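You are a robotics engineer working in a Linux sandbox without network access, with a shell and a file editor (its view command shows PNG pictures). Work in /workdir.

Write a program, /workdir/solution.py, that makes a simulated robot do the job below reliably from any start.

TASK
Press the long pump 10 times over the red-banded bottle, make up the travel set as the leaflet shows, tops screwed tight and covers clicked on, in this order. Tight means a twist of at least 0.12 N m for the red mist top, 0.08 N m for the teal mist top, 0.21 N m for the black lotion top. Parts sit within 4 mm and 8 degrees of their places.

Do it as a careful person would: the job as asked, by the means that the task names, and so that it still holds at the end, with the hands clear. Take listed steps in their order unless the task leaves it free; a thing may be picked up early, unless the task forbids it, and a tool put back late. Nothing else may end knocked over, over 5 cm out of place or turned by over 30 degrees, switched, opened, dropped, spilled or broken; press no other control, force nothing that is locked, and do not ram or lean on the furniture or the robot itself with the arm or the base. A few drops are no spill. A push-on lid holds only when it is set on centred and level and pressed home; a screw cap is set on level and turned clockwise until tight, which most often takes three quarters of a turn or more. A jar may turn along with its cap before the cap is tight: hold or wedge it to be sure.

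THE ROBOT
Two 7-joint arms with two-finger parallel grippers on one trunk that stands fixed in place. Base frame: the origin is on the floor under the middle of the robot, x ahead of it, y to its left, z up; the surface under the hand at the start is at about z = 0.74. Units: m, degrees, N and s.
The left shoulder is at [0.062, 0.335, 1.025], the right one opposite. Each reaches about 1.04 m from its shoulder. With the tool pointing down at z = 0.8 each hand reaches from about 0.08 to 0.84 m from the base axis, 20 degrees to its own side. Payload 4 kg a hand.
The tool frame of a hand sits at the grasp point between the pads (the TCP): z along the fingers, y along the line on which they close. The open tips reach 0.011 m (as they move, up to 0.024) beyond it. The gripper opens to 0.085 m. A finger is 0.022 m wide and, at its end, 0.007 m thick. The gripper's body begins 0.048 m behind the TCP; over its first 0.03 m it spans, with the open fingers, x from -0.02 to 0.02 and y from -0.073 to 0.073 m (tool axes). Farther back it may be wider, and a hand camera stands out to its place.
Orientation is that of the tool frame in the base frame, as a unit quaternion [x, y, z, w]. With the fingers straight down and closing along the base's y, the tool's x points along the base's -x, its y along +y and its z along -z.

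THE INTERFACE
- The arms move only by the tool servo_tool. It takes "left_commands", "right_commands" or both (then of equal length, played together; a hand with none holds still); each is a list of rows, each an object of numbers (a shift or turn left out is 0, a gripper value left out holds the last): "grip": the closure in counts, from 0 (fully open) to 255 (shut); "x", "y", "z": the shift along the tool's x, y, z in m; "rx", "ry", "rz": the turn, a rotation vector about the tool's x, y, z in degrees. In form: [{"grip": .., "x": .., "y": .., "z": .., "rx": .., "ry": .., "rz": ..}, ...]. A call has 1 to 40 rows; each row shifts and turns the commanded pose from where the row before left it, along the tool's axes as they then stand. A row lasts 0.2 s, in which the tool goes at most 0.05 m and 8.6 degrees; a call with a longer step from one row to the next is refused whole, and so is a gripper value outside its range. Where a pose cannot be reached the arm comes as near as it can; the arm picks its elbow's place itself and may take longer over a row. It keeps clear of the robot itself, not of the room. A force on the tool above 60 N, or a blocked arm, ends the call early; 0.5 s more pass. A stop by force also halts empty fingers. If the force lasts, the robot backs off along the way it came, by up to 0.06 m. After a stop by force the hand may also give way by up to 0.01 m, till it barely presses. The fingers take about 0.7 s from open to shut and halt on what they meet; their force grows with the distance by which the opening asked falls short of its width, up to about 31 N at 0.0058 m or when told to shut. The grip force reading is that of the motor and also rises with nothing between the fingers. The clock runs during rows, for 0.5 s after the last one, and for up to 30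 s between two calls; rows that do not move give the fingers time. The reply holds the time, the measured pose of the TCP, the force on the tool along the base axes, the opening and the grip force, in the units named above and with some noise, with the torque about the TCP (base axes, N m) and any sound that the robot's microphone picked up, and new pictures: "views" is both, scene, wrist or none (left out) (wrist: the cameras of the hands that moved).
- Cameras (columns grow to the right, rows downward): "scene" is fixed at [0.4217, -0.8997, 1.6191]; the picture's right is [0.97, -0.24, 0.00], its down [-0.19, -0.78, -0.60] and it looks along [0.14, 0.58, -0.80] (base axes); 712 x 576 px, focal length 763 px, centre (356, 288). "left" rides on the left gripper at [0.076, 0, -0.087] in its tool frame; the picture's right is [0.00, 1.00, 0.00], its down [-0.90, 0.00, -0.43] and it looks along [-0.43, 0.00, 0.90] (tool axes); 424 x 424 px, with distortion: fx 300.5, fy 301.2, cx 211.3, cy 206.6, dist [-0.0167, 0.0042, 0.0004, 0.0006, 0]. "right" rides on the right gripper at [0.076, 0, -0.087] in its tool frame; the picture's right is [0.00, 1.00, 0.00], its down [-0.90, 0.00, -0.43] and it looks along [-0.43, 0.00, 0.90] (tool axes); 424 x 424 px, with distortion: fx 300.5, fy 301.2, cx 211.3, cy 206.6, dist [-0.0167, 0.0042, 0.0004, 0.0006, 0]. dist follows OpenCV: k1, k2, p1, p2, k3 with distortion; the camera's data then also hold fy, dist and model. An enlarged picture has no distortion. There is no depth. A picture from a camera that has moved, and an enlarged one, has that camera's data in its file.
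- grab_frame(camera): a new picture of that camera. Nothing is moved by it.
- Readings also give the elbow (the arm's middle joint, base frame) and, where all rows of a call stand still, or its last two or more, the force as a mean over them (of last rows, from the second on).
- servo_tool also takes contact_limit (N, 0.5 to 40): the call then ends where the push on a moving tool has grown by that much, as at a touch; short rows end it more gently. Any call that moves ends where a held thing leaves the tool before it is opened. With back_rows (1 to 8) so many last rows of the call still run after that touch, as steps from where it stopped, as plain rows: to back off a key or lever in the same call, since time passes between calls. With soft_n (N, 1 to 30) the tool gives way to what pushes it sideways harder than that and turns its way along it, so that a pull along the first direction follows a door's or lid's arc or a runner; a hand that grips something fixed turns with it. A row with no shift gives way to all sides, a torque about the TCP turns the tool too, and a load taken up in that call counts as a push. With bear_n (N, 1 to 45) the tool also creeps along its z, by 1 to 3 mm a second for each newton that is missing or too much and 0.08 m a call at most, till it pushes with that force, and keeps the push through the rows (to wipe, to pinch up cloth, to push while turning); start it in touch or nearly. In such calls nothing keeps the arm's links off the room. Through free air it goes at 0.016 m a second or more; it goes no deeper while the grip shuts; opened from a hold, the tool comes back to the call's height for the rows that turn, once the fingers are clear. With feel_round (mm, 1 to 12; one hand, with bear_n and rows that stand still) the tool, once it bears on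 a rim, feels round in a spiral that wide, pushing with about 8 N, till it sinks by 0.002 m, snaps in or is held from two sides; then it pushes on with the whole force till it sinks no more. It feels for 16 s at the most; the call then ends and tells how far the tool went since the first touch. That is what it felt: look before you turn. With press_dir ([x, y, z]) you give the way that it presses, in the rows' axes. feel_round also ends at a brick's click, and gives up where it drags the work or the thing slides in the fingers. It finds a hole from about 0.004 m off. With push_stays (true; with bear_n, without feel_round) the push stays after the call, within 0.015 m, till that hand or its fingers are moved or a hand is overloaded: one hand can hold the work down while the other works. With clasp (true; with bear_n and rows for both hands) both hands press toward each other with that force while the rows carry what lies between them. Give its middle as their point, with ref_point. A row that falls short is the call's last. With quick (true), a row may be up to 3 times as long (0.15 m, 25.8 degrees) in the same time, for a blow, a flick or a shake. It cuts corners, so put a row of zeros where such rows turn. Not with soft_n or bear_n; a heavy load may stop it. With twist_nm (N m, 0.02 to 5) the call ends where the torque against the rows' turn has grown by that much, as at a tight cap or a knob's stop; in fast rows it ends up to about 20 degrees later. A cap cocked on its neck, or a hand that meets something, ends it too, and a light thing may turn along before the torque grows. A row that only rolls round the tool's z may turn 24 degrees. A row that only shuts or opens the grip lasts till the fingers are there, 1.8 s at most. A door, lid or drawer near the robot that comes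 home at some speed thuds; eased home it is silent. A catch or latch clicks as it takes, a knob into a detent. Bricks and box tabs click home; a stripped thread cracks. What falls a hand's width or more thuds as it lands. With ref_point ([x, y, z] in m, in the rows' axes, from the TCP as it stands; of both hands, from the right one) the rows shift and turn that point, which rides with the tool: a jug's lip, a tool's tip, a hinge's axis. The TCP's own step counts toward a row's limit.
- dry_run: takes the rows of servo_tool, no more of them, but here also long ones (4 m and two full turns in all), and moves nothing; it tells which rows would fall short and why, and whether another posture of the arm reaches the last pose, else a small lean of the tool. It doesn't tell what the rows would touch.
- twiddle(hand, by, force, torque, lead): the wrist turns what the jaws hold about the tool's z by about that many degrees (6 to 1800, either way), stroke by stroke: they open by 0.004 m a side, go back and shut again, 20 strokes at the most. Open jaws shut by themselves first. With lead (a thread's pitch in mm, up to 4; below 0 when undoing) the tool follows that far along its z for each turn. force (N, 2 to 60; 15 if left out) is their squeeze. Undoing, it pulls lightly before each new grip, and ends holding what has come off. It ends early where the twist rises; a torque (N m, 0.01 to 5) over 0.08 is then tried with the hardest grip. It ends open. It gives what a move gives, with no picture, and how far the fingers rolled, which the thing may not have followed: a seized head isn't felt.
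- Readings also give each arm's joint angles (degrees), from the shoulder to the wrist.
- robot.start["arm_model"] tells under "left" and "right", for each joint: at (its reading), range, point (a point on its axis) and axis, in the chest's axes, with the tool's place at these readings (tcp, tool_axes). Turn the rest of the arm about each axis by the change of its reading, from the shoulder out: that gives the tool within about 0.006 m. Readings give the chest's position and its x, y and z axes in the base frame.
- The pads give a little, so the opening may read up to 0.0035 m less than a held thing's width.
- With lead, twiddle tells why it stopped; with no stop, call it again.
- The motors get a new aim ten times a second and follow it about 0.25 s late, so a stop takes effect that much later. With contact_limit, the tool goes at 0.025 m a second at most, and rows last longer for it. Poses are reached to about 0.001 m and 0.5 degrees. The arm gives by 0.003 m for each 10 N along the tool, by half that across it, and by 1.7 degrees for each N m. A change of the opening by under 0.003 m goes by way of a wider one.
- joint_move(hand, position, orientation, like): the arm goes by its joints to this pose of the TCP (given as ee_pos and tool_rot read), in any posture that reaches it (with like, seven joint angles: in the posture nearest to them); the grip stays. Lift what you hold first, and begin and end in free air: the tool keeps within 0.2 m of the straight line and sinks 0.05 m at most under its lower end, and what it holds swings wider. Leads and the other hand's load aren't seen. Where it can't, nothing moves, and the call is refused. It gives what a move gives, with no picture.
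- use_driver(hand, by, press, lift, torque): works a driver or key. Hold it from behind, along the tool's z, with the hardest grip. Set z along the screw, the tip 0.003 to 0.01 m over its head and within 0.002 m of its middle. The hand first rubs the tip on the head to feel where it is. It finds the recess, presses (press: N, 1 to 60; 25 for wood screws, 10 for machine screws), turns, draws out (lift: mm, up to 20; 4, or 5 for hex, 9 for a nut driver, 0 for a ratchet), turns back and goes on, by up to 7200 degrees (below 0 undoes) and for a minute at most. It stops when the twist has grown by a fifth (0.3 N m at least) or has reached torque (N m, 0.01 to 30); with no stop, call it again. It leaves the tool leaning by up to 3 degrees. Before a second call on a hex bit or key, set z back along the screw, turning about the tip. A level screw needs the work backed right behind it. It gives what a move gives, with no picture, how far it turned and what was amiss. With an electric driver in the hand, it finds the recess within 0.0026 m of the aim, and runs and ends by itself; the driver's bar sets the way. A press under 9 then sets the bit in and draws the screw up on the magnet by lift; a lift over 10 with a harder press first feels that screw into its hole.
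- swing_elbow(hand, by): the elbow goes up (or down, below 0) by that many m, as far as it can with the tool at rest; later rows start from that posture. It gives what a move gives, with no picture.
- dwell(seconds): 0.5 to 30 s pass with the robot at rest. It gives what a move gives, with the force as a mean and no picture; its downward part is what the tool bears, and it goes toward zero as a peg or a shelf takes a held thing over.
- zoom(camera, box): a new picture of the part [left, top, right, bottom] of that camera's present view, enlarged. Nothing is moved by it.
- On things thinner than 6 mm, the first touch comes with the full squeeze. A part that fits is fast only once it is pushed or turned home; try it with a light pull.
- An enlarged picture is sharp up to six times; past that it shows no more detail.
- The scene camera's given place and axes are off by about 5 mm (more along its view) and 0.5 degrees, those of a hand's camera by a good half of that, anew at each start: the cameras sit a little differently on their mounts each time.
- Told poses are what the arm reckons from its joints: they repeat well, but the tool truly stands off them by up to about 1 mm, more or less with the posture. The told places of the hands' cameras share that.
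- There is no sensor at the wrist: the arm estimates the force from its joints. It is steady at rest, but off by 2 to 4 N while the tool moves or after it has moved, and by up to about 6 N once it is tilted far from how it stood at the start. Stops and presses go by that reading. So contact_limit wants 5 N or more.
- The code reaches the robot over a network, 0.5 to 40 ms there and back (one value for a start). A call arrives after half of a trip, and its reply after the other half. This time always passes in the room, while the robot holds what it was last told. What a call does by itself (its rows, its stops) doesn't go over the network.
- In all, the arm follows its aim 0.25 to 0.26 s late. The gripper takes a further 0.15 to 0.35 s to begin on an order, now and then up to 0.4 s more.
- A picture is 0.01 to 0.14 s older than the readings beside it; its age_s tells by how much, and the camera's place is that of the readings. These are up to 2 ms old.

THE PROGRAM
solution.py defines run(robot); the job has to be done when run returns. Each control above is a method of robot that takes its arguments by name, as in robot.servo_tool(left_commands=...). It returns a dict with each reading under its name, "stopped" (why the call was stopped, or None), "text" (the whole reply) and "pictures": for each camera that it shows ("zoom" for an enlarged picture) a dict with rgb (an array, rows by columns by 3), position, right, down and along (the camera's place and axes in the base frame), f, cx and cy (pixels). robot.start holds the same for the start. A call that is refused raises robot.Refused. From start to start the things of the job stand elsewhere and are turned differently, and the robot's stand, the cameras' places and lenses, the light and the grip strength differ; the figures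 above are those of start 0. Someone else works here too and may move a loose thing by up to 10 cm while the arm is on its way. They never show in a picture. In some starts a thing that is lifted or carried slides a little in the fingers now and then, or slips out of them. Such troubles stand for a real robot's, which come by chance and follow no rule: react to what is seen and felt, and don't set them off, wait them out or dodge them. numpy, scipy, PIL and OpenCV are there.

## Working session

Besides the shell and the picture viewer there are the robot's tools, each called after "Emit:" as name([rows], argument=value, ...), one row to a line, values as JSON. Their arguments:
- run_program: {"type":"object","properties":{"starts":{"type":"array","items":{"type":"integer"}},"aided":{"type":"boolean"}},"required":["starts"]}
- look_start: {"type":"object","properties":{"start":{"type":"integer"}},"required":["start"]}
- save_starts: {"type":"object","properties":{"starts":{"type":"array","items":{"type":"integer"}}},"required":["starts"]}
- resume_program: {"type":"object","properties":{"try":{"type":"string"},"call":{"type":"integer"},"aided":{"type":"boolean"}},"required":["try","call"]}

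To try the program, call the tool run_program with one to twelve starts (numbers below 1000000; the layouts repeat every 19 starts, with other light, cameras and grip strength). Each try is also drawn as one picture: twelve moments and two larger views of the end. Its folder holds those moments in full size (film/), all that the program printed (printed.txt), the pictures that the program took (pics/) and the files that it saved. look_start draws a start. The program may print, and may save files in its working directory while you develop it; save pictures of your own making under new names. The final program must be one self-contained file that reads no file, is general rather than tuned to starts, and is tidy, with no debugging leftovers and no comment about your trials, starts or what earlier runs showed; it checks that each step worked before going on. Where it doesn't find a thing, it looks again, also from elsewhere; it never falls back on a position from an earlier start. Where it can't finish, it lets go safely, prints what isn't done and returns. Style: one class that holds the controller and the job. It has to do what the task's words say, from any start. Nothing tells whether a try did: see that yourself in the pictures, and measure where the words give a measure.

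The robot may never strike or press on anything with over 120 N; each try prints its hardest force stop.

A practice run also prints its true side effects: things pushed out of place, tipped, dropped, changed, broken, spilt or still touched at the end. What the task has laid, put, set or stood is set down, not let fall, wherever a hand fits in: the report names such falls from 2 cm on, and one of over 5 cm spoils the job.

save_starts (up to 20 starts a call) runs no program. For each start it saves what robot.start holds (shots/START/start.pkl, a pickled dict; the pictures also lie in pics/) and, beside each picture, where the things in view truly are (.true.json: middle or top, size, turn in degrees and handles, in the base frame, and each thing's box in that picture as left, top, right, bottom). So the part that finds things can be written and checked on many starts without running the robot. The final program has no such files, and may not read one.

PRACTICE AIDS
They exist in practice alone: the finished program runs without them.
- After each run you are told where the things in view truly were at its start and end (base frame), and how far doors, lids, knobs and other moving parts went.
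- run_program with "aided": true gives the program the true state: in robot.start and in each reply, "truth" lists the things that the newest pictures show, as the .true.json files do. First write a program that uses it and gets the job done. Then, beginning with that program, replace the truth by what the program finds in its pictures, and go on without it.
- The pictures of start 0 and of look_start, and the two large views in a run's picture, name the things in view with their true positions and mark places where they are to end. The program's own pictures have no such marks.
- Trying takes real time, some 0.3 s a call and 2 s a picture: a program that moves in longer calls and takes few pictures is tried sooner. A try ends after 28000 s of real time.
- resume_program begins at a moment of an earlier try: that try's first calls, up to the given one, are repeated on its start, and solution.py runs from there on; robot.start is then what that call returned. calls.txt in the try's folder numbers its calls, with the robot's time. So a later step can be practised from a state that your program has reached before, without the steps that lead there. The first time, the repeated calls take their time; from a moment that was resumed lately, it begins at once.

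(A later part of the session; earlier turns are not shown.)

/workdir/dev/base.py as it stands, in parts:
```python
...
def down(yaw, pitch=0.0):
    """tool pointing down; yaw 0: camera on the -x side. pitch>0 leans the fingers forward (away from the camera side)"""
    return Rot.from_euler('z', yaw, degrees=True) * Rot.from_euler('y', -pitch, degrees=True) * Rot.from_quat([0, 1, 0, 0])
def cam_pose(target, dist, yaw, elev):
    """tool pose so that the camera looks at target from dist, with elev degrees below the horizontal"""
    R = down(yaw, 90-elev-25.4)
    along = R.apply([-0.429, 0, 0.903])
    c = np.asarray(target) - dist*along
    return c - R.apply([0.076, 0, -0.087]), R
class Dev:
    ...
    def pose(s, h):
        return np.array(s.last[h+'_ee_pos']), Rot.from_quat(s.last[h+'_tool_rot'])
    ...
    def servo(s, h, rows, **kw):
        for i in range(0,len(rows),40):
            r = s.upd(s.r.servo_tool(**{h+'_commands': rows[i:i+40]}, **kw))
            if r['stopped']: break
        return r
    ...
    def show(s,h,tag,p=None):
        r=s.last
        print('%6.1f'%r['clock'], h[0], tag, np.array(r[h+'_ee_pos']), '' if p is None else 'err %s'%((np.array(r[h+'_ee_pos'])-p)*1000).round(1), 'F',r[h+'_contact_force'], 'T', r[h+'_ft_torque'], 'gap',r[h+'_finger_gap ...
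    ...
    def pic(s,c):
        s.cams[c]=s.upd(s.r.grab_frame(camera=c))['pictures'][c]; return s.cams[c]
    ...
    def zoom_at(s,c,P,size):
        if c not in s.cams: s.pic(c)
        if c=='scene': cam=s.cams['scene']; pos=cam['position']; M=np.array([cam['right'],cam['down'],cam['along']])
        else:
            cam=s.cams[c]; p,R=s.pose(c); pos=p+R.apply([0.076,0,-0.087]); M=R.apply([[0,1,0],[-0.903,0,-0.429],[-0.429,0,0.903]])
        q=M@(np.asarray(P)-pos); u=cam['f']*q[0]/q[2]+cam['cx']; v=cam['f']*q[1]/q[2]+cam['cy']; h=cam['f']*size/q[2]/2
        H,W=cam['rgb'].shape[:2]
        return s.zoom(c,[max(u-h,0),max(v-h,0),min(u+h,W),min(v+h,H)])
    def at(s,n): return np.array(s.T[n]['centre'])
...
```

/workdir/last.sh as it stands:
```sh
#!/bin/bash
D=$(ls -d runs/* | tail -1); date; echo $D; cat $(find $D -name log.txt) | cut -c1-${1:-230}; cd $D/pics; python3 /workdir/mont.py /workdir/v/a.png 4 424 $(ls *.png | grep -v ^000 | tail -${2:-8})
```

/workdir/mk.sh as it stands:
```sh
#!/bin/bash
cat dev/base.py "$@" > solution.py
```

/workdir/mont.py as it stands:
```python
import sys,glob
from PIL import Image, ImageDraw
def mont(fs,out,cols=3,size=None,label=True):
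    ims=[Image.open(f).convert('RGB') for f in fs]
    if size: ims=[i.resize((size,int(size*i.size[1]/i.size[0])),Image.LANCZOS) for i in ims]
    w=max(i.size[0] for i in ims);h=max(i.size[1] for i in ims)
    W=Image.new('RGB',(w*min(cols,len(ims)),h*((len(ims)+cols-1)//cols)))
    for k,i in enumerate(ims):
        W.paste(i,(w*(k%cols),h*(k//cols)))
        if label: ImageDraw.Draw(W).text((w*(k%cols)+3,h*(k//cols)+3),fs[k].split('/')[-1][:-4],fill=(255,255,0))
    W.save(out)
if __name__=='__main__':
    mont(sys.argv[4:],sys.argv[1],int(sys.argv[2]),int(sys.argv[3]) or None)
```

Emit:
run_program(starts=[0,4,12], aided=true)

```text
start 0: the program crashed; ended at 0 s after 1 calls; force stops 0; side effects: none; picture: runs/011_start0/film.png
truly, at the start (base frame, m): long pump middle [0.697, -0.552, 0.94], slid to -0.0 (shut 0.0, open 0.02); red-banded bottle middle [0.561, -0.416, 0.785], turned 106.0 degrees; bamboo caddy middle [0.522, -0.209, 0.755], turned -113.0 degrees; teal-banded bottle middle [0.558, -0.612, 0.785], turned -61.0 degrees; black-banded bottle middle [0.49, -0.431, 0.785], turned 143.0 degrees; balm jar middle [0.697, -0.321, 0.762], turned -174.0 degrees; red mist top middle [0.75, -0.197, 0.794], turned 175.0 degrees; red cover middle [0.631, -0.186, 0.754], turned -5.0 degrees; teal mist top middle [0.746, -0.245, 0.794], turned 175.0 degrees; teal cover middle [0.657, -0.123, 0.754], turned -5.0 degrees; black lotion top middle [0.755, -0.149, 0.793], turned 175.0 degrees; long-spouted pump top middle [0.704, -0.565, 0.829], turned -152.0 degrees; round sanitiser bottle middle [0.704, -0.565, 0.819], turned -152.0 degrees
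truly, at the end (base frame, m): long pump middle [0.697, -0.552, 0.94], slid to -0.0 (shut 0.0, open 0.02); red-banded bottle middle [0.561, -0.416, 0.785], turned 106.0 degrees; bamboo caddy middle [0.522, -0.209, 0.755], turned -113.0 degrees; teal-banded bottle middle [0.558, -0.612, 0.785], turned -61.0 degrees; black-banded bottle middle [0.49, -0.431, 0.785], turned 143.0 degrees; balm jar middle [0.697, -0.321, 0.762], turned -174.0 degrees; red mist top middle [0.75, -0.197, 0.794], turned 175.0 degrees; red cover middle [0.631, -0.186, 0.754], turned -5.0 degrees; teal mist top middle [0.746, -0.245, 0.794], turned 175.0 degrees; teal cover middle [0.657, -0.123, 0.754], turned -5.0 degrees; black lotion top middle [0.755, -0.149, 0.793], turned 175.0 degrees; long-spouted pump top middle [0.704, -0.565, 0.829], turned -152.0 degrees; round sanitiser bottle middle [0.704, -0.565, 0.819], turned -152.0 degrees
truly, parts that move: long pump slides from 0 (shut) to 20 (open) mm: -0 at the start, -0 to -0 on the way, -0 at the end
Traceback (most recent call last):
  File "solution.py", line 88, in run
    d.jm('left',[0.30,0.22,1.02],RL,[30,20,0,120,0,-40,0])
    ~~~~^^^^^^^^^^^^^^^^^^^^^^^^^^^^^^^^^^^^^^^^^^^^^^^^^^
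  File "solution.py", line 72, in jm
    r=s.upd(s.r.joint_move(hand=h,position=[float(x) for x in p],orientation=[float(x) for x in R.as_quat()],**({'like':like} if like else {}))); s.show(h,'jm',np.array(p)); return r
            ~~~~~~~~~~~~~~^^^^^^^^^^^^^^^^^^^^^^^^^^^^^^^^^^^^^^^^^^^^^^^^^^^^^^^^^^^^^^^^^^^^^^^^^^^^^^^^^^^^^^^^^^^^^^^^^^^^^^^^^^^^^^^^^^^^^
Refused: it found no way there; nothing moved

start 4: the program crashed; ended at 0 s after 1 calls; force stops 0; side effects: none; picture: runs/011_start4/film.png
truly, at the start (base frame, m): long pump middle [0.773, -0.634, 0.94], slid to -0.0 (shut 0.0, open 0.02); red-banded bottle middle [0.666, -0.559, 0.785], turned -178.0 degrees; bamboo caddy middle [0.58, -0.372, 0.755], turned -141.0 degrees; teal-banded bottle middle [0.588, -0.581, 0.785], turned 97.0 degrees; black-banded bottle middle [0.803, -0.462, 0.785], turned -35.0 degrees; balm jar middle [0.784, -0.334, 0.762], turned 177.0 degrees; red mist top middle [0.75, -0.187, 0.794], turned -176.0 degrees; red cover middle [0.63, -0.196, 0.754], turned 4.0 degrees; teal mist top middle [0.753, -0.235, 0.794], turned -176.0 degrees; teal cover middle [0.646, -0.129, 0.754], turned 4.0 degrees; black lotion top middle [0.747, -0.139, 0.793], turned -176.0 degrees
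truly, at the end (base frame, m): long pump middle [0.773, -0.634, 0.94], slid to -0.0 (shut 0.0, open 0.02); red-banded bottle middle [0.666, -0.559, 0.785], turned -178.0 degrees; bamboo caddy middle [0.58, -0.372, 0.755], turned -141.0 degrees; teal-banded bottle middle [0.588, -0.581, 0.785], turned 97.0 degrees; black-banded bottle middle [0.803, -0.462, 0.785], turned -35.0 degrees; balm jar middle [0.784, -0.334, 0.762], turned 177.0 degrees; red mist top middle [0.75, -0.187, 0.794], turned -176.0 degrees; red cover middle [0.63, -0.196, 0.754], turned 4.0 degrees; teal mist top middle [0.753, -0.235, 0.794], turned -176.0 degrees; teal cover middle [0.646, -0.129, 0.754], turned 4.0 degrees; black lotion top middle [0.747, -0.139, 0.793], turned -176.0 degrees
truly, parts that move: long pump slides from 0 (shut) to 20 (open) mm: -0 at the start, -0 to -0 on the way, -0 at the end
Traceback (most recent call last):
  File "solution.py", line 88, in run
    d.jm('left',[0.30,0.22,1.02],RL,[30,20,0,120,0,-40,0])
    ~~~~^^^^^^^^^^^^^^^^^^^^^^^^^^^^^^^^^^^^^^^^^^^^^^^^^^
  File "solution.py", line 72, in jm
    r=s.upd(s.r.joint_move(hand=h,position=[float(x) for x in p],orientation=[float(x) for x in R.as_quat()],**({'like':like} if like else {}))); s.show(h,'jm',np.array(p)); return r
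            ~~~~~~~~~~~~~~^^^^^^^^^^^^^^^^^^^^^^^^^^^^^^^^^^^^^^^^^^^^^^^^^^^^^^^^^^^^^^^^^^^^^^^^^^^^^^^^^^^^^^^^^^^^^^^^^^^^^^^^^^^^^^^^^^^^^
Refused: it found no way there; nothing moved

start 12: the program crashed; ended at 0 s after 1 calls; force stops 0; side effects: none; picture: runs/011_start12/film.png
truly, at the start (base frame, m): long pump middle [0.689, -0.576, 0.94], slid to -0.0 (shut 0.0, open 0.02); red-banded bottle middle [0.442, -0.252, 0.785], turned 25.0 degrees; bamboo caddy middle [0.514, -0.576, 0.755], turned -177.0 degrees; teal-banded bottle middle [0.645, -0.479, 0.785], turned -132.0 degrees; black-banded bottle middle [0.389, -0.424, 0.785], turned 120.0 degrees; balm jar middle [0.505, -0.35, 0.762], turned 136.0 degrees; red mist top middle [0.63, -0.237, 0.794], turned 175.0 degrees; red cover middle [0.51, -0.226, 0.754], turned -5.0 degrees; teal mist top middle [0.625, -0.284, 0.794], turned 175.0 degrees; teal cover middle [0.536, -0.163, 0.754], turned -5.0 degrees; black lotion top middle [0.634, -0.189, 0.793], turned 175.0 degrees; teal mist button middle [0.625, -0.284, 0.851], slid to -0.0 (shut 0.0, open 0.005); long-spouted pump top middle [0.693, -0.589, 0.829], turned -163.0 degrees; red mist button middle [0.63, -0.237, 0.851], slid to -0.0 (shut 0.0, open 0.005); black lotion pump middle [0.629, -0.188, 0.851], slid to -0.0 (shut 0.0, open 0.006); red arcade button middle [0.52, -0.015, 0.754], turned 0.0 degrees
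truly, at the end (base frame, m): long pump middle [0.689, -0.576, 0.94], slid to -0.0 (shut 0.0, open 0.02); red-banded bottle middle [0.442, -0.252, 0.785], turned 25.0 degrees; bamboo caddy middle [0.514, -0.576, 0.755], turned -177.0 degrees; teal-banded bottle middle [0.645, -0.479, 0.785], turned -132.0 degrees; black-banded bottle middle [0.389, -0.424, 0.785], turned 120.0 degrees; balm jar middle [0.505, -0.35, 0.762], turned 136.0 degrees; red mist top middle [0.63, -0.237, 0.794], turned 175.0 degrees; red cover middle [0.51, -0.226, 0.754], turned -5.0 degrees; teal mist top middle [0.625, -0.284, 0.794], turned 175.0 degrees; teal cover middle [0.536, -0.163, 0.754], turned -5.0 degrees; black lotion top middle [0.634, -0.189, 0.793], turned 175.0 degrees; teal mist button middle [0.625, -0.284, 0.851], slid to -0.0 (shut 0.0, open 0.005); long-spouted pump top middle [0.693, -0.589, 0.829], turned -163.0 degrees; red mist button middle [0.63, -0.237, 0.851], slid to -0.0 (shut 0.0, open 0.005); black lotion pump middle [0.629, -0.188, 0.851], slid to -0.0 (shut 0.0, open 0.006); red arcade button middle [0.52, -0.015, 0.754], turned 0.0 degrees
truly, parts that move: long pump slides from 0 (shut) to 20 (open) mm: -0 at the start, -0 to -0 on the way, -0 at the end; teal mist button slides from 0 (shut) to 5 (open) mm: -0 at the start, -0 to -0 on the way, -0 at the end; red mist button slides from 0 (shut) to 5 (open) mm: -0 at the start, -0 to -0 on the way, -0 at the end; black lotion pump slides from 0 (shut) to 6 (open) mm: -0 at the start, -0 to -0 on the way, -0 at the end
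Traceback (most recent call last):
  File "solution.py", line 88, in run
    d.jm('left',[0.30,0.22,1.02],RL,[30,20,0,120,0,-40,0])
    ~~~~^^^^^^^^^^^^^^^^^^^^^^^^^^^^^^^^^^^^^^^^^^^^^^^^^^
  File "solution.py", line 72, in jm
    r=s.upd(s.r.joint_move(hand=h,position=[float(x) for x in p],orientation=[float(x) for x in R.as_quat()],**({'like':like} if like else {}))); s.show(h,'jm',np.array(p)); return r
            ~~~~~~~~~~~~~~^^^^^^^^^^^^^^^^^^^^^^^^^^^^^^^^^^^^^^^^^^^^^^^^^^^^^^^^^^^^^^^^^^^^^^^^^^^^^^^^^^^^^^^^^^^^^^^^^^^^^^^^^^^^^^^^^^^^^
Refused: it found no way there; nothing moved
```

```bash
cd /workdir; ./last.sh 200 12; ls -l --time-style=full-iso runs/*/film.png | tail -3; find runs -name survey.pkl
```

```text
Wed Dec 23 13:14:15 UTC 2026
runs/011_start4
-rw-r--r-- 1 agent agent  855436 1970-01-01 00:00:00.000000000 +0000 runs/011_start0/film.png
-rw-r--r-- 1 agent agent  819419 1970-01-01 00:00:00.000000000 +0000 runs/011_start12/film.png
-rw-r--r-- 1 agent agent  814788 1970-01-01 00:00:00.000000000 +0000 runs/011_start4/film.pngTraceback (most recent call last):
  File "/workdir/mont.py", line 13, in <module>
    mont(sys.argv[4:],sys.argv[1],int(sys.argv[2]),int(sys.argv[3]) or None)
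    ~~~~^^^^^^^^^^^^^^^^^^^^^^^^^^^^^^^^^^^^^^^^^^^^^^^^^^^^^^^^^^^^^^^^^^^^
  File "/workdir/mont.py", line 6, in mont
    w=max(i.size[0] for i in ims);h=max(i.size[1] for i in ims)
ValueError: max() iterable argument is empty
```

View /workdir/v/a.png

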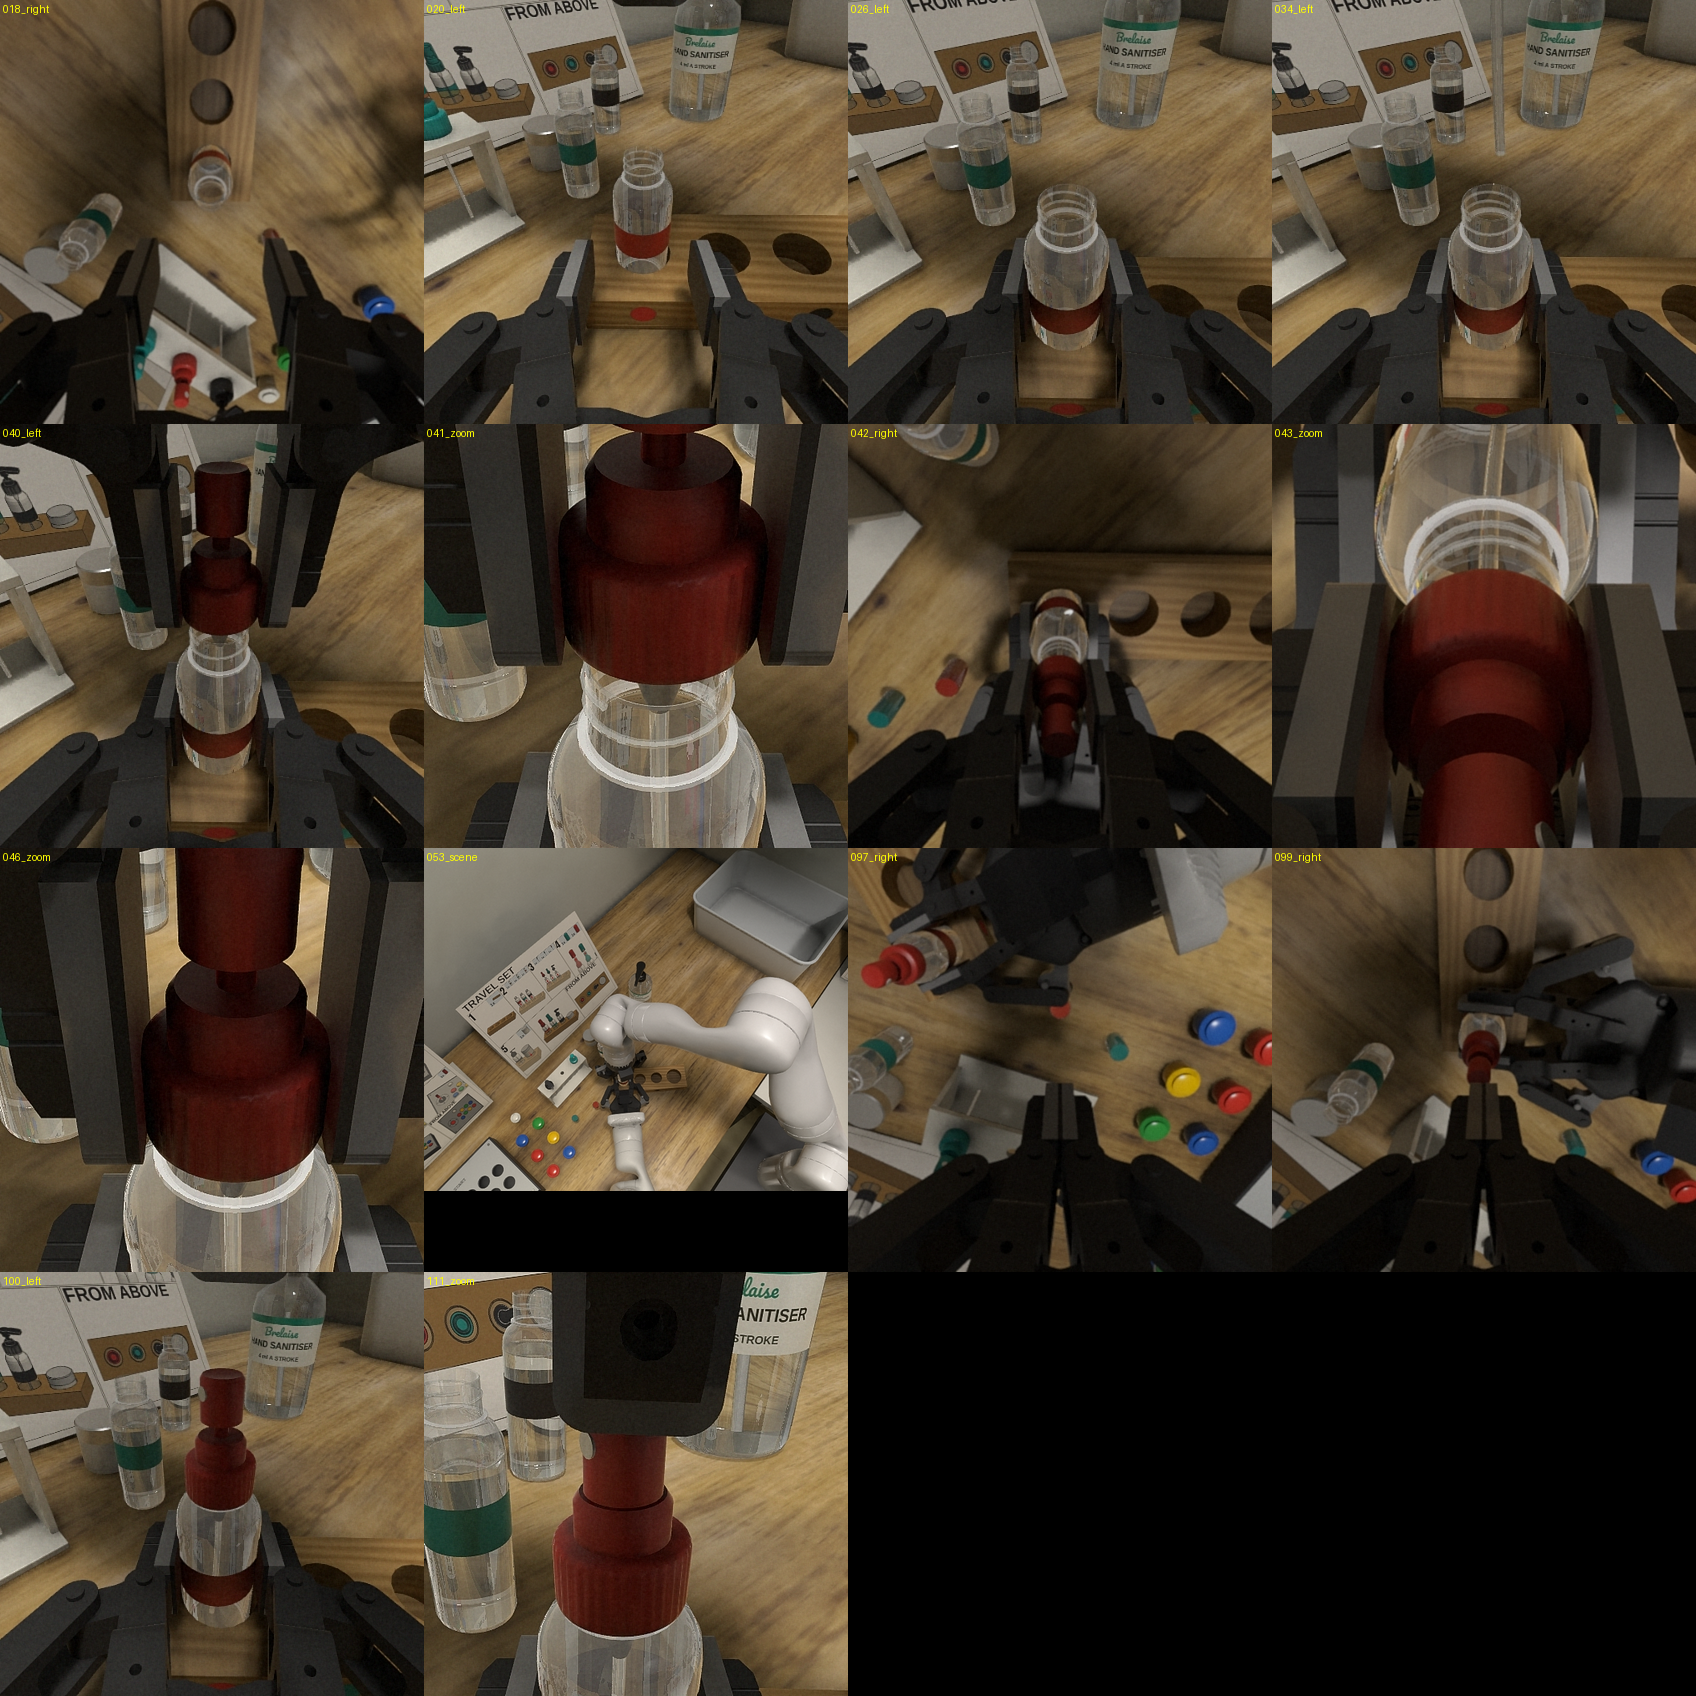

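```bash
cd /workdir; cat > last.sh <<'E'
#!/bin/bash
# last.sh width npics [dir]
D=${3:-$(ls -d runs/* | tail -1)}; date; echo $D; rm -f v/a.png; cat $(find $D -name log.txt) | cut -c1-${1:-230}; cd $D/pics; python3 /workdir/mont.py /workdir/v/a.png 4 ${SZ:-356} $(ls *.png | grep -v ^000 | tail -${2:-8})
E
cat >> dev/base.py <<'E'
def yaw_of(R):
    y=R.apply([0,1,0]); return np.degrees(np.arctan2(y[1],y[0]))-90
def yrows(d,h,p1,yaw1,pitch1,n=None):
    p0,R0=d.pose(h); R1=down(yaw1,pitch1); y0=yaw_of(R0)
    sh=np.array([0.062,0.335 if h=='left' else -0.335]); az=np.degrees(np.arctan2(p0[1]-sh[1],p0[0]-sh[0])); j7=d.last[h+'_joint angles'][6]
    guess=az+180+(j7 if h=='right' else -j7); y0+=360*round((guess-y0)/360)
    dy=yaw1-y0; rest=(R0.inv()*Rot.from_euler('z',-dy,degrees=True)*R1).as_rotvec()
    n=n or int(max(np.ceil(np.linalg.norm(p1-p0)/0.048),np.ceil(np.hypot(dy,np.degrees(np.linalg.norm(rest)))/8.3),1))
    out=[];Rp=R0
    for i in range(1,n+1):
        Ri=Rot.from_euler('z',dy*i/n,degrees=True)*R0*Rot.from_rotvec(rest*i/n)
        out.append(dict(zip(['x','y','z','rx','ry','rz'],map(float,list(Rp.inv().apply((p1-p0)/n))+list(np.degrees((Rp.inv()*Ri).as_rotvec()))))));Rp=Ri
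    return out
E
cat > dev/e8.py <<'E'
VIEWS=[([0.36,-0.62,1.04],-15,15),([0.38,-0.36,1.04],20,15),([0.36,-0.12,1.04],60,15),([0.50,-0.42,1.06],90,0),([0.58,-0.70,1.06],100,10),([0.60,-0.50,1.08],170,-10),([0.58,-0.25,1.08],210,-10),([0.45,-0.15,1.06],280,5)]
def run(robot):
    d=Dev(robot); h='right'; out=[]
    def snap(c,tag=''):
        p=d.pic(c); out.append(dict(cam=c,pic=p,pose=d.pose(c) if c!='scene' else None,truth=dict(d.T),tag=tag))
    d.servo('left',yrows(d,'left',np.array([0.45,0.25,1.08]),120,-65)); d.show('left','park')
    for i,(p,yaw,pitch) in enumerate(VIEWS):
        d.servo(h,yrows(d,h,np.array(p),yaw,pitch)); d.show(h,'view',np.array(p)); snap(h,'survey')
        if i in (0,): snap('scene','survey')
    snap('left','survey')
    d.servo(h,yrows(d,h,np.array([0.45,-0.4,1.06]),40,0))
    for n,size in [('red-banded bottle',0.11),('teal-banded bottle',0.11),('black-banded bottle',0.11),('balm jar',0.08),('bamboo caddy',0.26),('red mist top',0.15),('red cover',0.06),('long pump',0.14)]:
        if n not in d.T: continue
        P=d.at(n); az=np.degrees(np.arctan2(P[1]+0.335,P[0]-0.062))
        if 'top' in n: P=P+[0,0,0.04]
        for yaw in (az+10,az+70):
            dist=0.27 if 'pump' in n else 0.33
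            p,R=cam_pose(P,dist,yaw,50)
            p[2]=max(p[2],0.99)
            d.servo(h,yrows(d,h,p,yaw,14.6)); d.show(h,n,p)
            out.append(dict(cam=h,pic=d.zoom_at(h,P,size),pose=d.pose(h),truth=dict(d.T),tag=n))
    pickle.dump(out,open('survey.pkl','wb'))
E
./mk.sh dev/e8.py; python3 -m py_compile solution.py
```

```text
(no output)
```

Emit:
run_program(starts=[0,4,12], aided=true)

```text
start 0: the program ran to its end; ended at 67 s after 52 calls; force stops 0; side effects: none; picture: runs/012_start0/film.png
truly, at the start (base frame, m): long pump middle [0.697, -0.552, 0.94], slid to -0.0 (shut 0.0, open 0.02); red-banded bottle middle [0.561, -0.416, 0.785], turned 106.0 degrees; bamboo caddy middle [0.522, -0.209, 0.755], turned -113.0 degrees; teal-banded bottle middle [0.558, -0.612, 0.785], turned -61.0 degrees; black-banded bottle middle [0.49, -0.431, 0.785], turned 143.0 degrees; balm jar middle [0.697, -0.321, 0.762], turned -174.0 degrees; red mist top middle [0.75, -0.197, 0.794], turned 175.0 degrees; red cover middle [0.631, -0.186, 0.754], turned -5.0 degrees; teal mist top middle [0.746, -0.245, 0.794], turned 175.0 degrees; teal cover middle [0.657, -0.123, 0.754], turned -5.0 degrees; black lotion top middle [0.755, -0.149, 0.793], turned 175.0 degrees; long-spouted pump top middle [0.704, -0.565, 0.829], turned -152.0 degrees; round sanitiser bottle middle [0.704, -0.565, 0.819], turned -152.0 degrees
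truly, at the end (base frame, m): long pump middle [0.697, -0.552, 0.94], slid to -0.0 (shut 0.0, open 0.02); red-banded bottle middle [0.561, -0.416, 0.785], turned 106.0 degrees; bamboo caddy middle [0.522, -0.209, 0.755], turned -113.0 degrees; teal-banded bottle middle [0.558, -0.612, 0.785], turned -61.0 degrees; black-banded bottle middle [0.49, -0.431, 0.785], turned 143.0 degrees; balm jar middle [0.697, -0.321, 0.762], turned -174.0 degrees; red mist top middle [0.75, -0.197, 0.794], turned 175.0 degrees; red cover middle [0.631, -0.186, 0.754], turned -5.0 degrees; teal mist top middle [0.746, -0.245, 0.794], turned 175.0 degrees; teal cover middle [0.657, -0.123, 0.754], turned -5.0 degrees; black lotion top middle [0.755, -0.149, 0.793], turned 175.0 degrees; long-spouted pump top middle [0.704, -0.565, 0.829], turned -152.0 degrees; round sanitiser bottle middle [0.704, -0.565, 0.819], turned -152.0 degrees; arcade stick case middle [0.655, 0.225, 0.787], turned -90.0 degrees; red arcade button middle [0.57, 0.035, 0.754], turned 0.0 degrees; red arcade button middle [0.63, 0.035, 0.754], turned 0.0 degrees
truly, parts that move: long pump slides from 0 (shut) to 20 (open) mm: -0 at the start, -0 to -0 on the way, -0 at the end; teal mist button slides from 0 (shut) to 5 (open) mm: -0 at the start, -0 to -0 on the way, -0 at the end; red mist button slides from 0 (shut) to 5 (open) mm: -0 at the start, -0 to -0 on the way, -0 at the end; black lotion pump slides from 0 (shut) to 6 (open) mm: -0 at the start, -0 to -0 on the way, -0 at the end

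start 4: the program ran to its end; ended at 72 s after 52 calls; force stops 0; side effects: none; picture: runs/012_start4/film.png
truly, at the start (base frame, m): long pump middle [0.773, -0.634, 0.94], slid to -0.0 (shut 0.0, open 0.02); red-banded bottle middle [0.666, -0.559, 0.785], turned -178.0 degrees; bamboo caddy middle [0.58, -0.372, 0.755], turned -141.0 degrees; teal-banded bottle middle [0.588, -0.581, 0.785], turned 97.0 degrees; black-banded bottle middle [0.803, -0.462, 0.785], turned -35.0 degrees; balm jar middle [0.784, -0.334, 0.762], turned 177.0 degrees; red mist top middle [0.75, -0.187, 0.794], turned -176.0 degrees; red cover middle [0.63, -0.196, 0.754], turned 4.0 degrees; teal mist top middle [0.753, -0.235, 0.794], turned -176.0 degrees; teal cover middle [0.646, -0.129, 0.754], turned 4.0 degrees; black lotion top middle [0.747, -0.139, 0.793], turned -176.0 degrees
truly, at the end (base frame, m): long pump middle [0.773, -0.634, 0.94], slid to -0.0 (shut 0.0, open 0.02); red-banded bottle middle [0.666, -0.559, 0.785], turned -178.0 degrees; bamboo caddy middle [0.58, -0.372, 0.755], turned -141.0 degrees; teal-banded bottle middle [0.588, -0.581, 0.785], turned 97.0 degrees; black-banded bottle middle [0.803, -0.462, 0.785], turned -35.0 degrees; balm jar middle [0.784, -0.334, 0.762], turned 177.0 degrees; red mist top middle [0.75, -0.187, 0.794], turned -176.0 degrees; red cover middle [0.63, -0.196, 0.754], turned 4.0 degrees; teal mist top middle [0.753, -0.235, 0.794], turned -176.0 degrees; teal cover middle [0.646, -0.129, 0.754], turned 4.0 degrees; black lotion top middle [0.747, -0.139, 0.793], turned -176.0 degrees; long-spouted pump top middle [0.778, -0.647, 0.829], turned -158.0 degrees; round sanitiser bottle middle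 [0.778, -0.647, 0.819], turned -158.0 degrees; arcade stick case middle [0.705, 0.175, 0.787], turned -90.0 degrees; travel set leaflet middle [0.969, -0.436, 0.873], turned -91.0 degrees
truly, parts that move: long pump slides from 0 (shut) to 20 (open) mm: -0 at the start, -0 to -0 on the way, -0 at the end; teal mist button slides from 0 (shut) to 5 (open) mm: -0 at the start, -0 to -0 on the way, -0 at the end; red mist button slides from 0 (shut) to 5 (open) mm: -0 at the start, -0 to -0 on the way, -0 at the end; black lotion pump slides from 0 (shut) to 6 (open) mm: -0 at the start, -0 to -0 on the way, -0 at the end

start 12: the program ran to its end; ended at 68 s after 52 calls; force stops 0; side effects: none; picture: runs/012_start12/film.png
truly, at the start (base frame, m): long pump middle [0.689, -0.576, 0.94], slid to -0.0 (shut 0.0, open 0.02); red-banded bottle middle [0.442, -0.252, 0.785], turned 25.0 degrees; bamboo caddy middle [0.514, -0.576, 0.755], turned -177.0 degrees; teal-banded bottle middle [0.645, -0.479, 0.785], turned -132.0 degrees; black-banded bottle middle [0.389, -0.424, 0.785], turned 120.0 degrees; balm jar middle [0.505, -0.35, 0.762], turned 136.0 degrees; red mist top middle [0.63, -0.237, 0.794], turned 175.0 degrees; red cover middle [0.51, -0.226, 0.754], turned -5.0 degrees; teal mist top middle [0.625, -0.284, 0.794], turned 175.0 degrees; teal cover middle [0.536, -0.163, 0.754], turned -5.0 degrees; black lotion top middle [0.634, -0.189, 0.793], turned 175.0 degrees; teal mist button middle [0.625, -0.284, 0.851], slid to -0.0 (shut 0.0, open 0.005); long-spouted pump top middle [0.693, -0.589, 0.829], turned -163.0 degrees; red mist button middle [0.63, -0.237, 0.851], slid to -0.0 (shut 0.0, open 0.005); black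 lotion pump middle [0.629, -0.188, 0.851], slid to -0.0 (shut 0.0, open 0.006); red arcade button middle [0.52, -0.015, 0.754], turned 0.0 degrees
truly, at the end (base frame, m): long pump middle [0.689, -0.576, 0.94], slid to -0.0 (shut 0.0, open 0.02); red-banded bottle middle [0.442, -0.252, 0.785], turned 25.0 degrees; bamboo caddy middle [0.514, -0.576, 0.755], turned -177.0 degrees; teal-banded bottle middle [0.645, -0.479, 0.785], turned -132.0 degrees; black-banded bottle middle [0.389, -0.424, 0.785], turned 120.0 degrees; balm jar middle [0.505, -0.35, 0.762], turned 136.0 degrees; red mist top middle [0.63, -0.237, 0.794], turned 175.0 degrees; red cover middle [0.51, -0.226, 0.754], turned -5.0 degrees; teal mist top middle [0.625, -0.284, 0.794], turned 175.0 degrees; teal cover middle [0.536, -0.163, 0.754], turned -5.0 degrees; black lotion top middle [0.634, -0.189, 0.793], turned 175.0 degrees; long-spouted pump top middle [0.693, -0.589, 0.829], turned -163.0 degrees; round sanitiser bottle middle [0.693, -0.589, 0.819], turned -163.0 degrees; arcade stick case middle [0.605, 0.175, 0.787], turned -90.0 degrees; teal mist button middle [0.625, -0.284, 0.851], slid to -0.0 (shut 0.0, open 0.005); red arcade button middle [0.52, -0.015, 0.754], turned 0.0 degrees
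truly, parts that move: long pump slides from 0 (shut) to 20 (open) mm: -0 at the start, -0 to -0 on the way, -0 at the end; teal mist button slides from 0 (shut) to 5 (open) mm: -0 at the start, -0 to -0 on the way, -0 at the end; red mist button slides from 0 (shut) to 5 (open) mm: -0 at the start, -0 to -0 on the way, -0 at the end; black lotion pump slides from 0 (shut) to 6 (open) mm: -0 at the start, -0 to -0 on the way, -0 at the end
```

```bash
cd /workdir; SZ=300 ./last.sh 170 28 runs/012_start4; find runs -name survey.pkl
```

```text
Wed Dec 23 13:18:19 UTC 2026
runs/012_start4
   6.6 l park [0.4496 0.2497 1.0798]  F [0.1, 1.4, -1.8] T [0.12, -0.18, 0.11] gap 0.0852 0.1 j [99, -78, 59, 127, 52, 42, 10] 
   8.1 r view [ 0.3602 -0.6208  1.0401] err [ 0.2 -0.8  0.1] F [0.1, -1.6, -1.0] T [0.11, -0.01, -0.01] gap 0.0852 0.1 j [-62, 8, -12, 101, -8, 59, -142] 
  10.0 r view [ 0.3804 -0.3588  1.0394] err [ 0.4  1.2 -0.6] F [-0.3, -1.1, -0.9] T [0.14, -0.22, 0.06] gap 0.0852 0.1 j [-49, -7, -31, 115, -14, 59, -137] 
  11.6 r view [ 0.3589 -0.1197  1.0402] err [-1.1  0.3  0.2] F [-0.3, -0.7, -1.0] T [0.09, -0.21, 0.0] gap 0.0852 0.1 j [-26, 2, -55, 108, -7, 58, -146] 
  14.3 r view [ 0.4992 -0.4206  1.0581] err [-0.8 -0.6 -1.9] F [-1.7, 0.4, -1.0] T [-0.06, -0.37, -0.13] gap 0.0852 0.1 j [-41, 26, -46, 79, 18, 83, -94] 
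  17.6 r view [ 0.5711 -0.6714  1.0592] err [-8.9 28.6 -0.8] F [1.4, 0.4, -1.3] T [-0.14, 0.28, -0.04] gap 0.0852 0.1 j [-40, 59, -31, 11, 20, 118, -50] 
  19.9 r view [ 0.6006 -0.501   1.0787] err [ 0.6 -1.  -1.3] F [0.6, 0.7, -1.3] T [-0.24, -0.01, -0.03] gap 0.0852 0.1 j [-41, 35, -47, 63, 26, 82, -9] 
  22.4 r view [ 0.5803 -0.2506  1.0809] err [ 0.3 -0.6  0.9] F [1.2, 0.6, -1.6] T [-0.1, 0.24, -0.21] gap 0.0852 0.0 j [-25, 33, -58, 70, 27, 81, 2] 
  24.8 r view [ 0.4502 -0.1505  1.0591] err [ 0.2 -0.5 -0.9] F [0.3, -0.4, -1.5] T [0.02, -0.03, 0.07] gap 0.0852 0.1 j [-14, 34, -74, 82, 36, 92, 42] 
  33.9 r red-banded bottle [ 0.5496 -0.5389  0.9894] err [-1.7 -0.9 -0.6] F [-0.6, -0.3, -1.5] T [-0.05, -0.13, 0.09] gap 0.0852 0.0 j [-31, 24, -8, 89, 0, 53, -167] 
  36.0 r red-banded bottle [ 0.5902 -0.6477  0.9902] err [-0.3  0.2  0.2] F [0.3, 0.3, -0.9] T [-0.09, 0.11, 0.03] gap 0.0852 0.1 j [-47, 47, -23, 51, 2, 82, -99] 
  38.2 r teal-banded bottle [ 0.4759 -0.5496  0.9913] err [0.5 1.1 1.3] F [1.0, -1.0, -1.2] T [0.17, -0.05, 0.08] gap 0.0852 0.1 j [-36, 16, -8, 101, -2, 49, -165] 
  40.3 r teal-banded bottle [ 0.5061 -0.6644  0.9893] err [ 0.7 -1.  -0.7] F [0.2, 0.3, -0.5] T [-0.12, 0.06, -0.05] gap 0.0852 0.0 j [-56, 38, -21, 67, -2, 76, -95] 
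  42.9 r black-banded bottle [ 0.6857 -0.4646  0.9895] err [-0.7 -2.  -0.5] F [0.5, 0.5, -0.2] T [-0.14, 0.02, -0.08] gap 0.0852 0.0 j [-1, 39, 26, 66, -23, 66, -153] 
  46.4 r black-banded bottle [ 0.7358 -0.5482  0.9886] err [-9.4 15.1 -1.4] F [0.1, -1.5, -1.0] T [0.22, -0.06, 0.02] gap 0.0852 0.0 j [-24, 68, 14, 2, -28, 106, -108] 
  49.0 r balm jar [ 0.67   -0.3545  0.9905] err [ 0.8 -0.1  0.5] F [-1.1, 0.1, -1.9] T [-0.11, -0.35, -0.18] gap 0.0852 0.1 j [11, 34, 27, 74, -22, 62, -152] 
  51.4 r balm jar [ 0.7451 -0.4435  0.9894] err [ 0.8  0.2 -0.6] F [0.5, 0.6, -1.0] T [-0.07, -0.12, -0.1] gap 0.0852 0.1 j [-15, 66, 10, 7, -25, 106, -97] 
  54.5 r bamboo caddy [ 0.4637 -0.3838  0.9909] err [-0.3  0.2  0.9] F [1.5, -1.2, 0.6] T [0.22, 0.13, 0.01] gap 0.0852 0.1 j [19, 8, 34, 112, -13, 48, -152] 
  56.7 r bamboo caddy [ 0.5317 -0.4796  0.9885] err [-0.7 -1.1 -1.5] F [-0.6, 0.9, -0.8] T [-0.22, -0.12, 0.01] gap 0.0852 0.2 j [-16, 28, 16, 82, -23, 74, -76] 
  59.2 r red mist top [ 0.642  -0.2319  1.0225] err [ 0.  -0.9  0.9] F [0.5, -0.1, -1.5] T [-0.03, 0.0, -0.07] gap 0.0852 0.1 j [40, 39, 63, 75, -44, 75, -137] 
  61.7 r red mist top [ 0.7341 -0.3034  1.0208] err [ 0.  -0.9 -0.8] F [0.5, 0.3, -0.5] T [0.05, 0.03, -0.03] gap 0.0852 0.1 j [1, 60, 39, 17, -50, 107, -92] 
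  64.3 r red cover [ 0.5229 -0.2418  0.9904] err [-0.3  1.2  0.4] F [1.1, -0.9, -0.9] T [0.13, 0.14, 0.09] gap 0.0852 0.0 j [56, 26, 70, 102, -38, 60, -130] 
  66.5 r red cover [ 0.6172 -0.3125  0.9896] err [-0.1 -0.6 -0.4] F [0.7, 1.5, 0.3] T [-0.29, 0.07, -0.02] gap 0.0852 0.1 j [16, 40, 43, 69, -40, 85, -70] 
  69.5 r long pump [ 0.6977 -0.6178  1.0813] err [ 0.8 -1.1 -0.4] F [1.2, -0.4, 0.4] T [-0.04, 0.17, -0.02] gap 0.0852 0.0 j [-14, 53, 60, 26, -55, 98, -156] 
  71.9 r long pump [ 0.7026 -0.6348  1.0802] err [-17.3  56.5  -1.5] F [1.2, -0.6, -1.0] T [0.02, 0.16, 0.0] gap 0.0852 0.0 j [-27, 60, 57, 4, -64, 106, -149] 
runs/012_start4/survey.pkl
runs/012_start12/survey.pkl
runs/012_start0/survey.pkl
```

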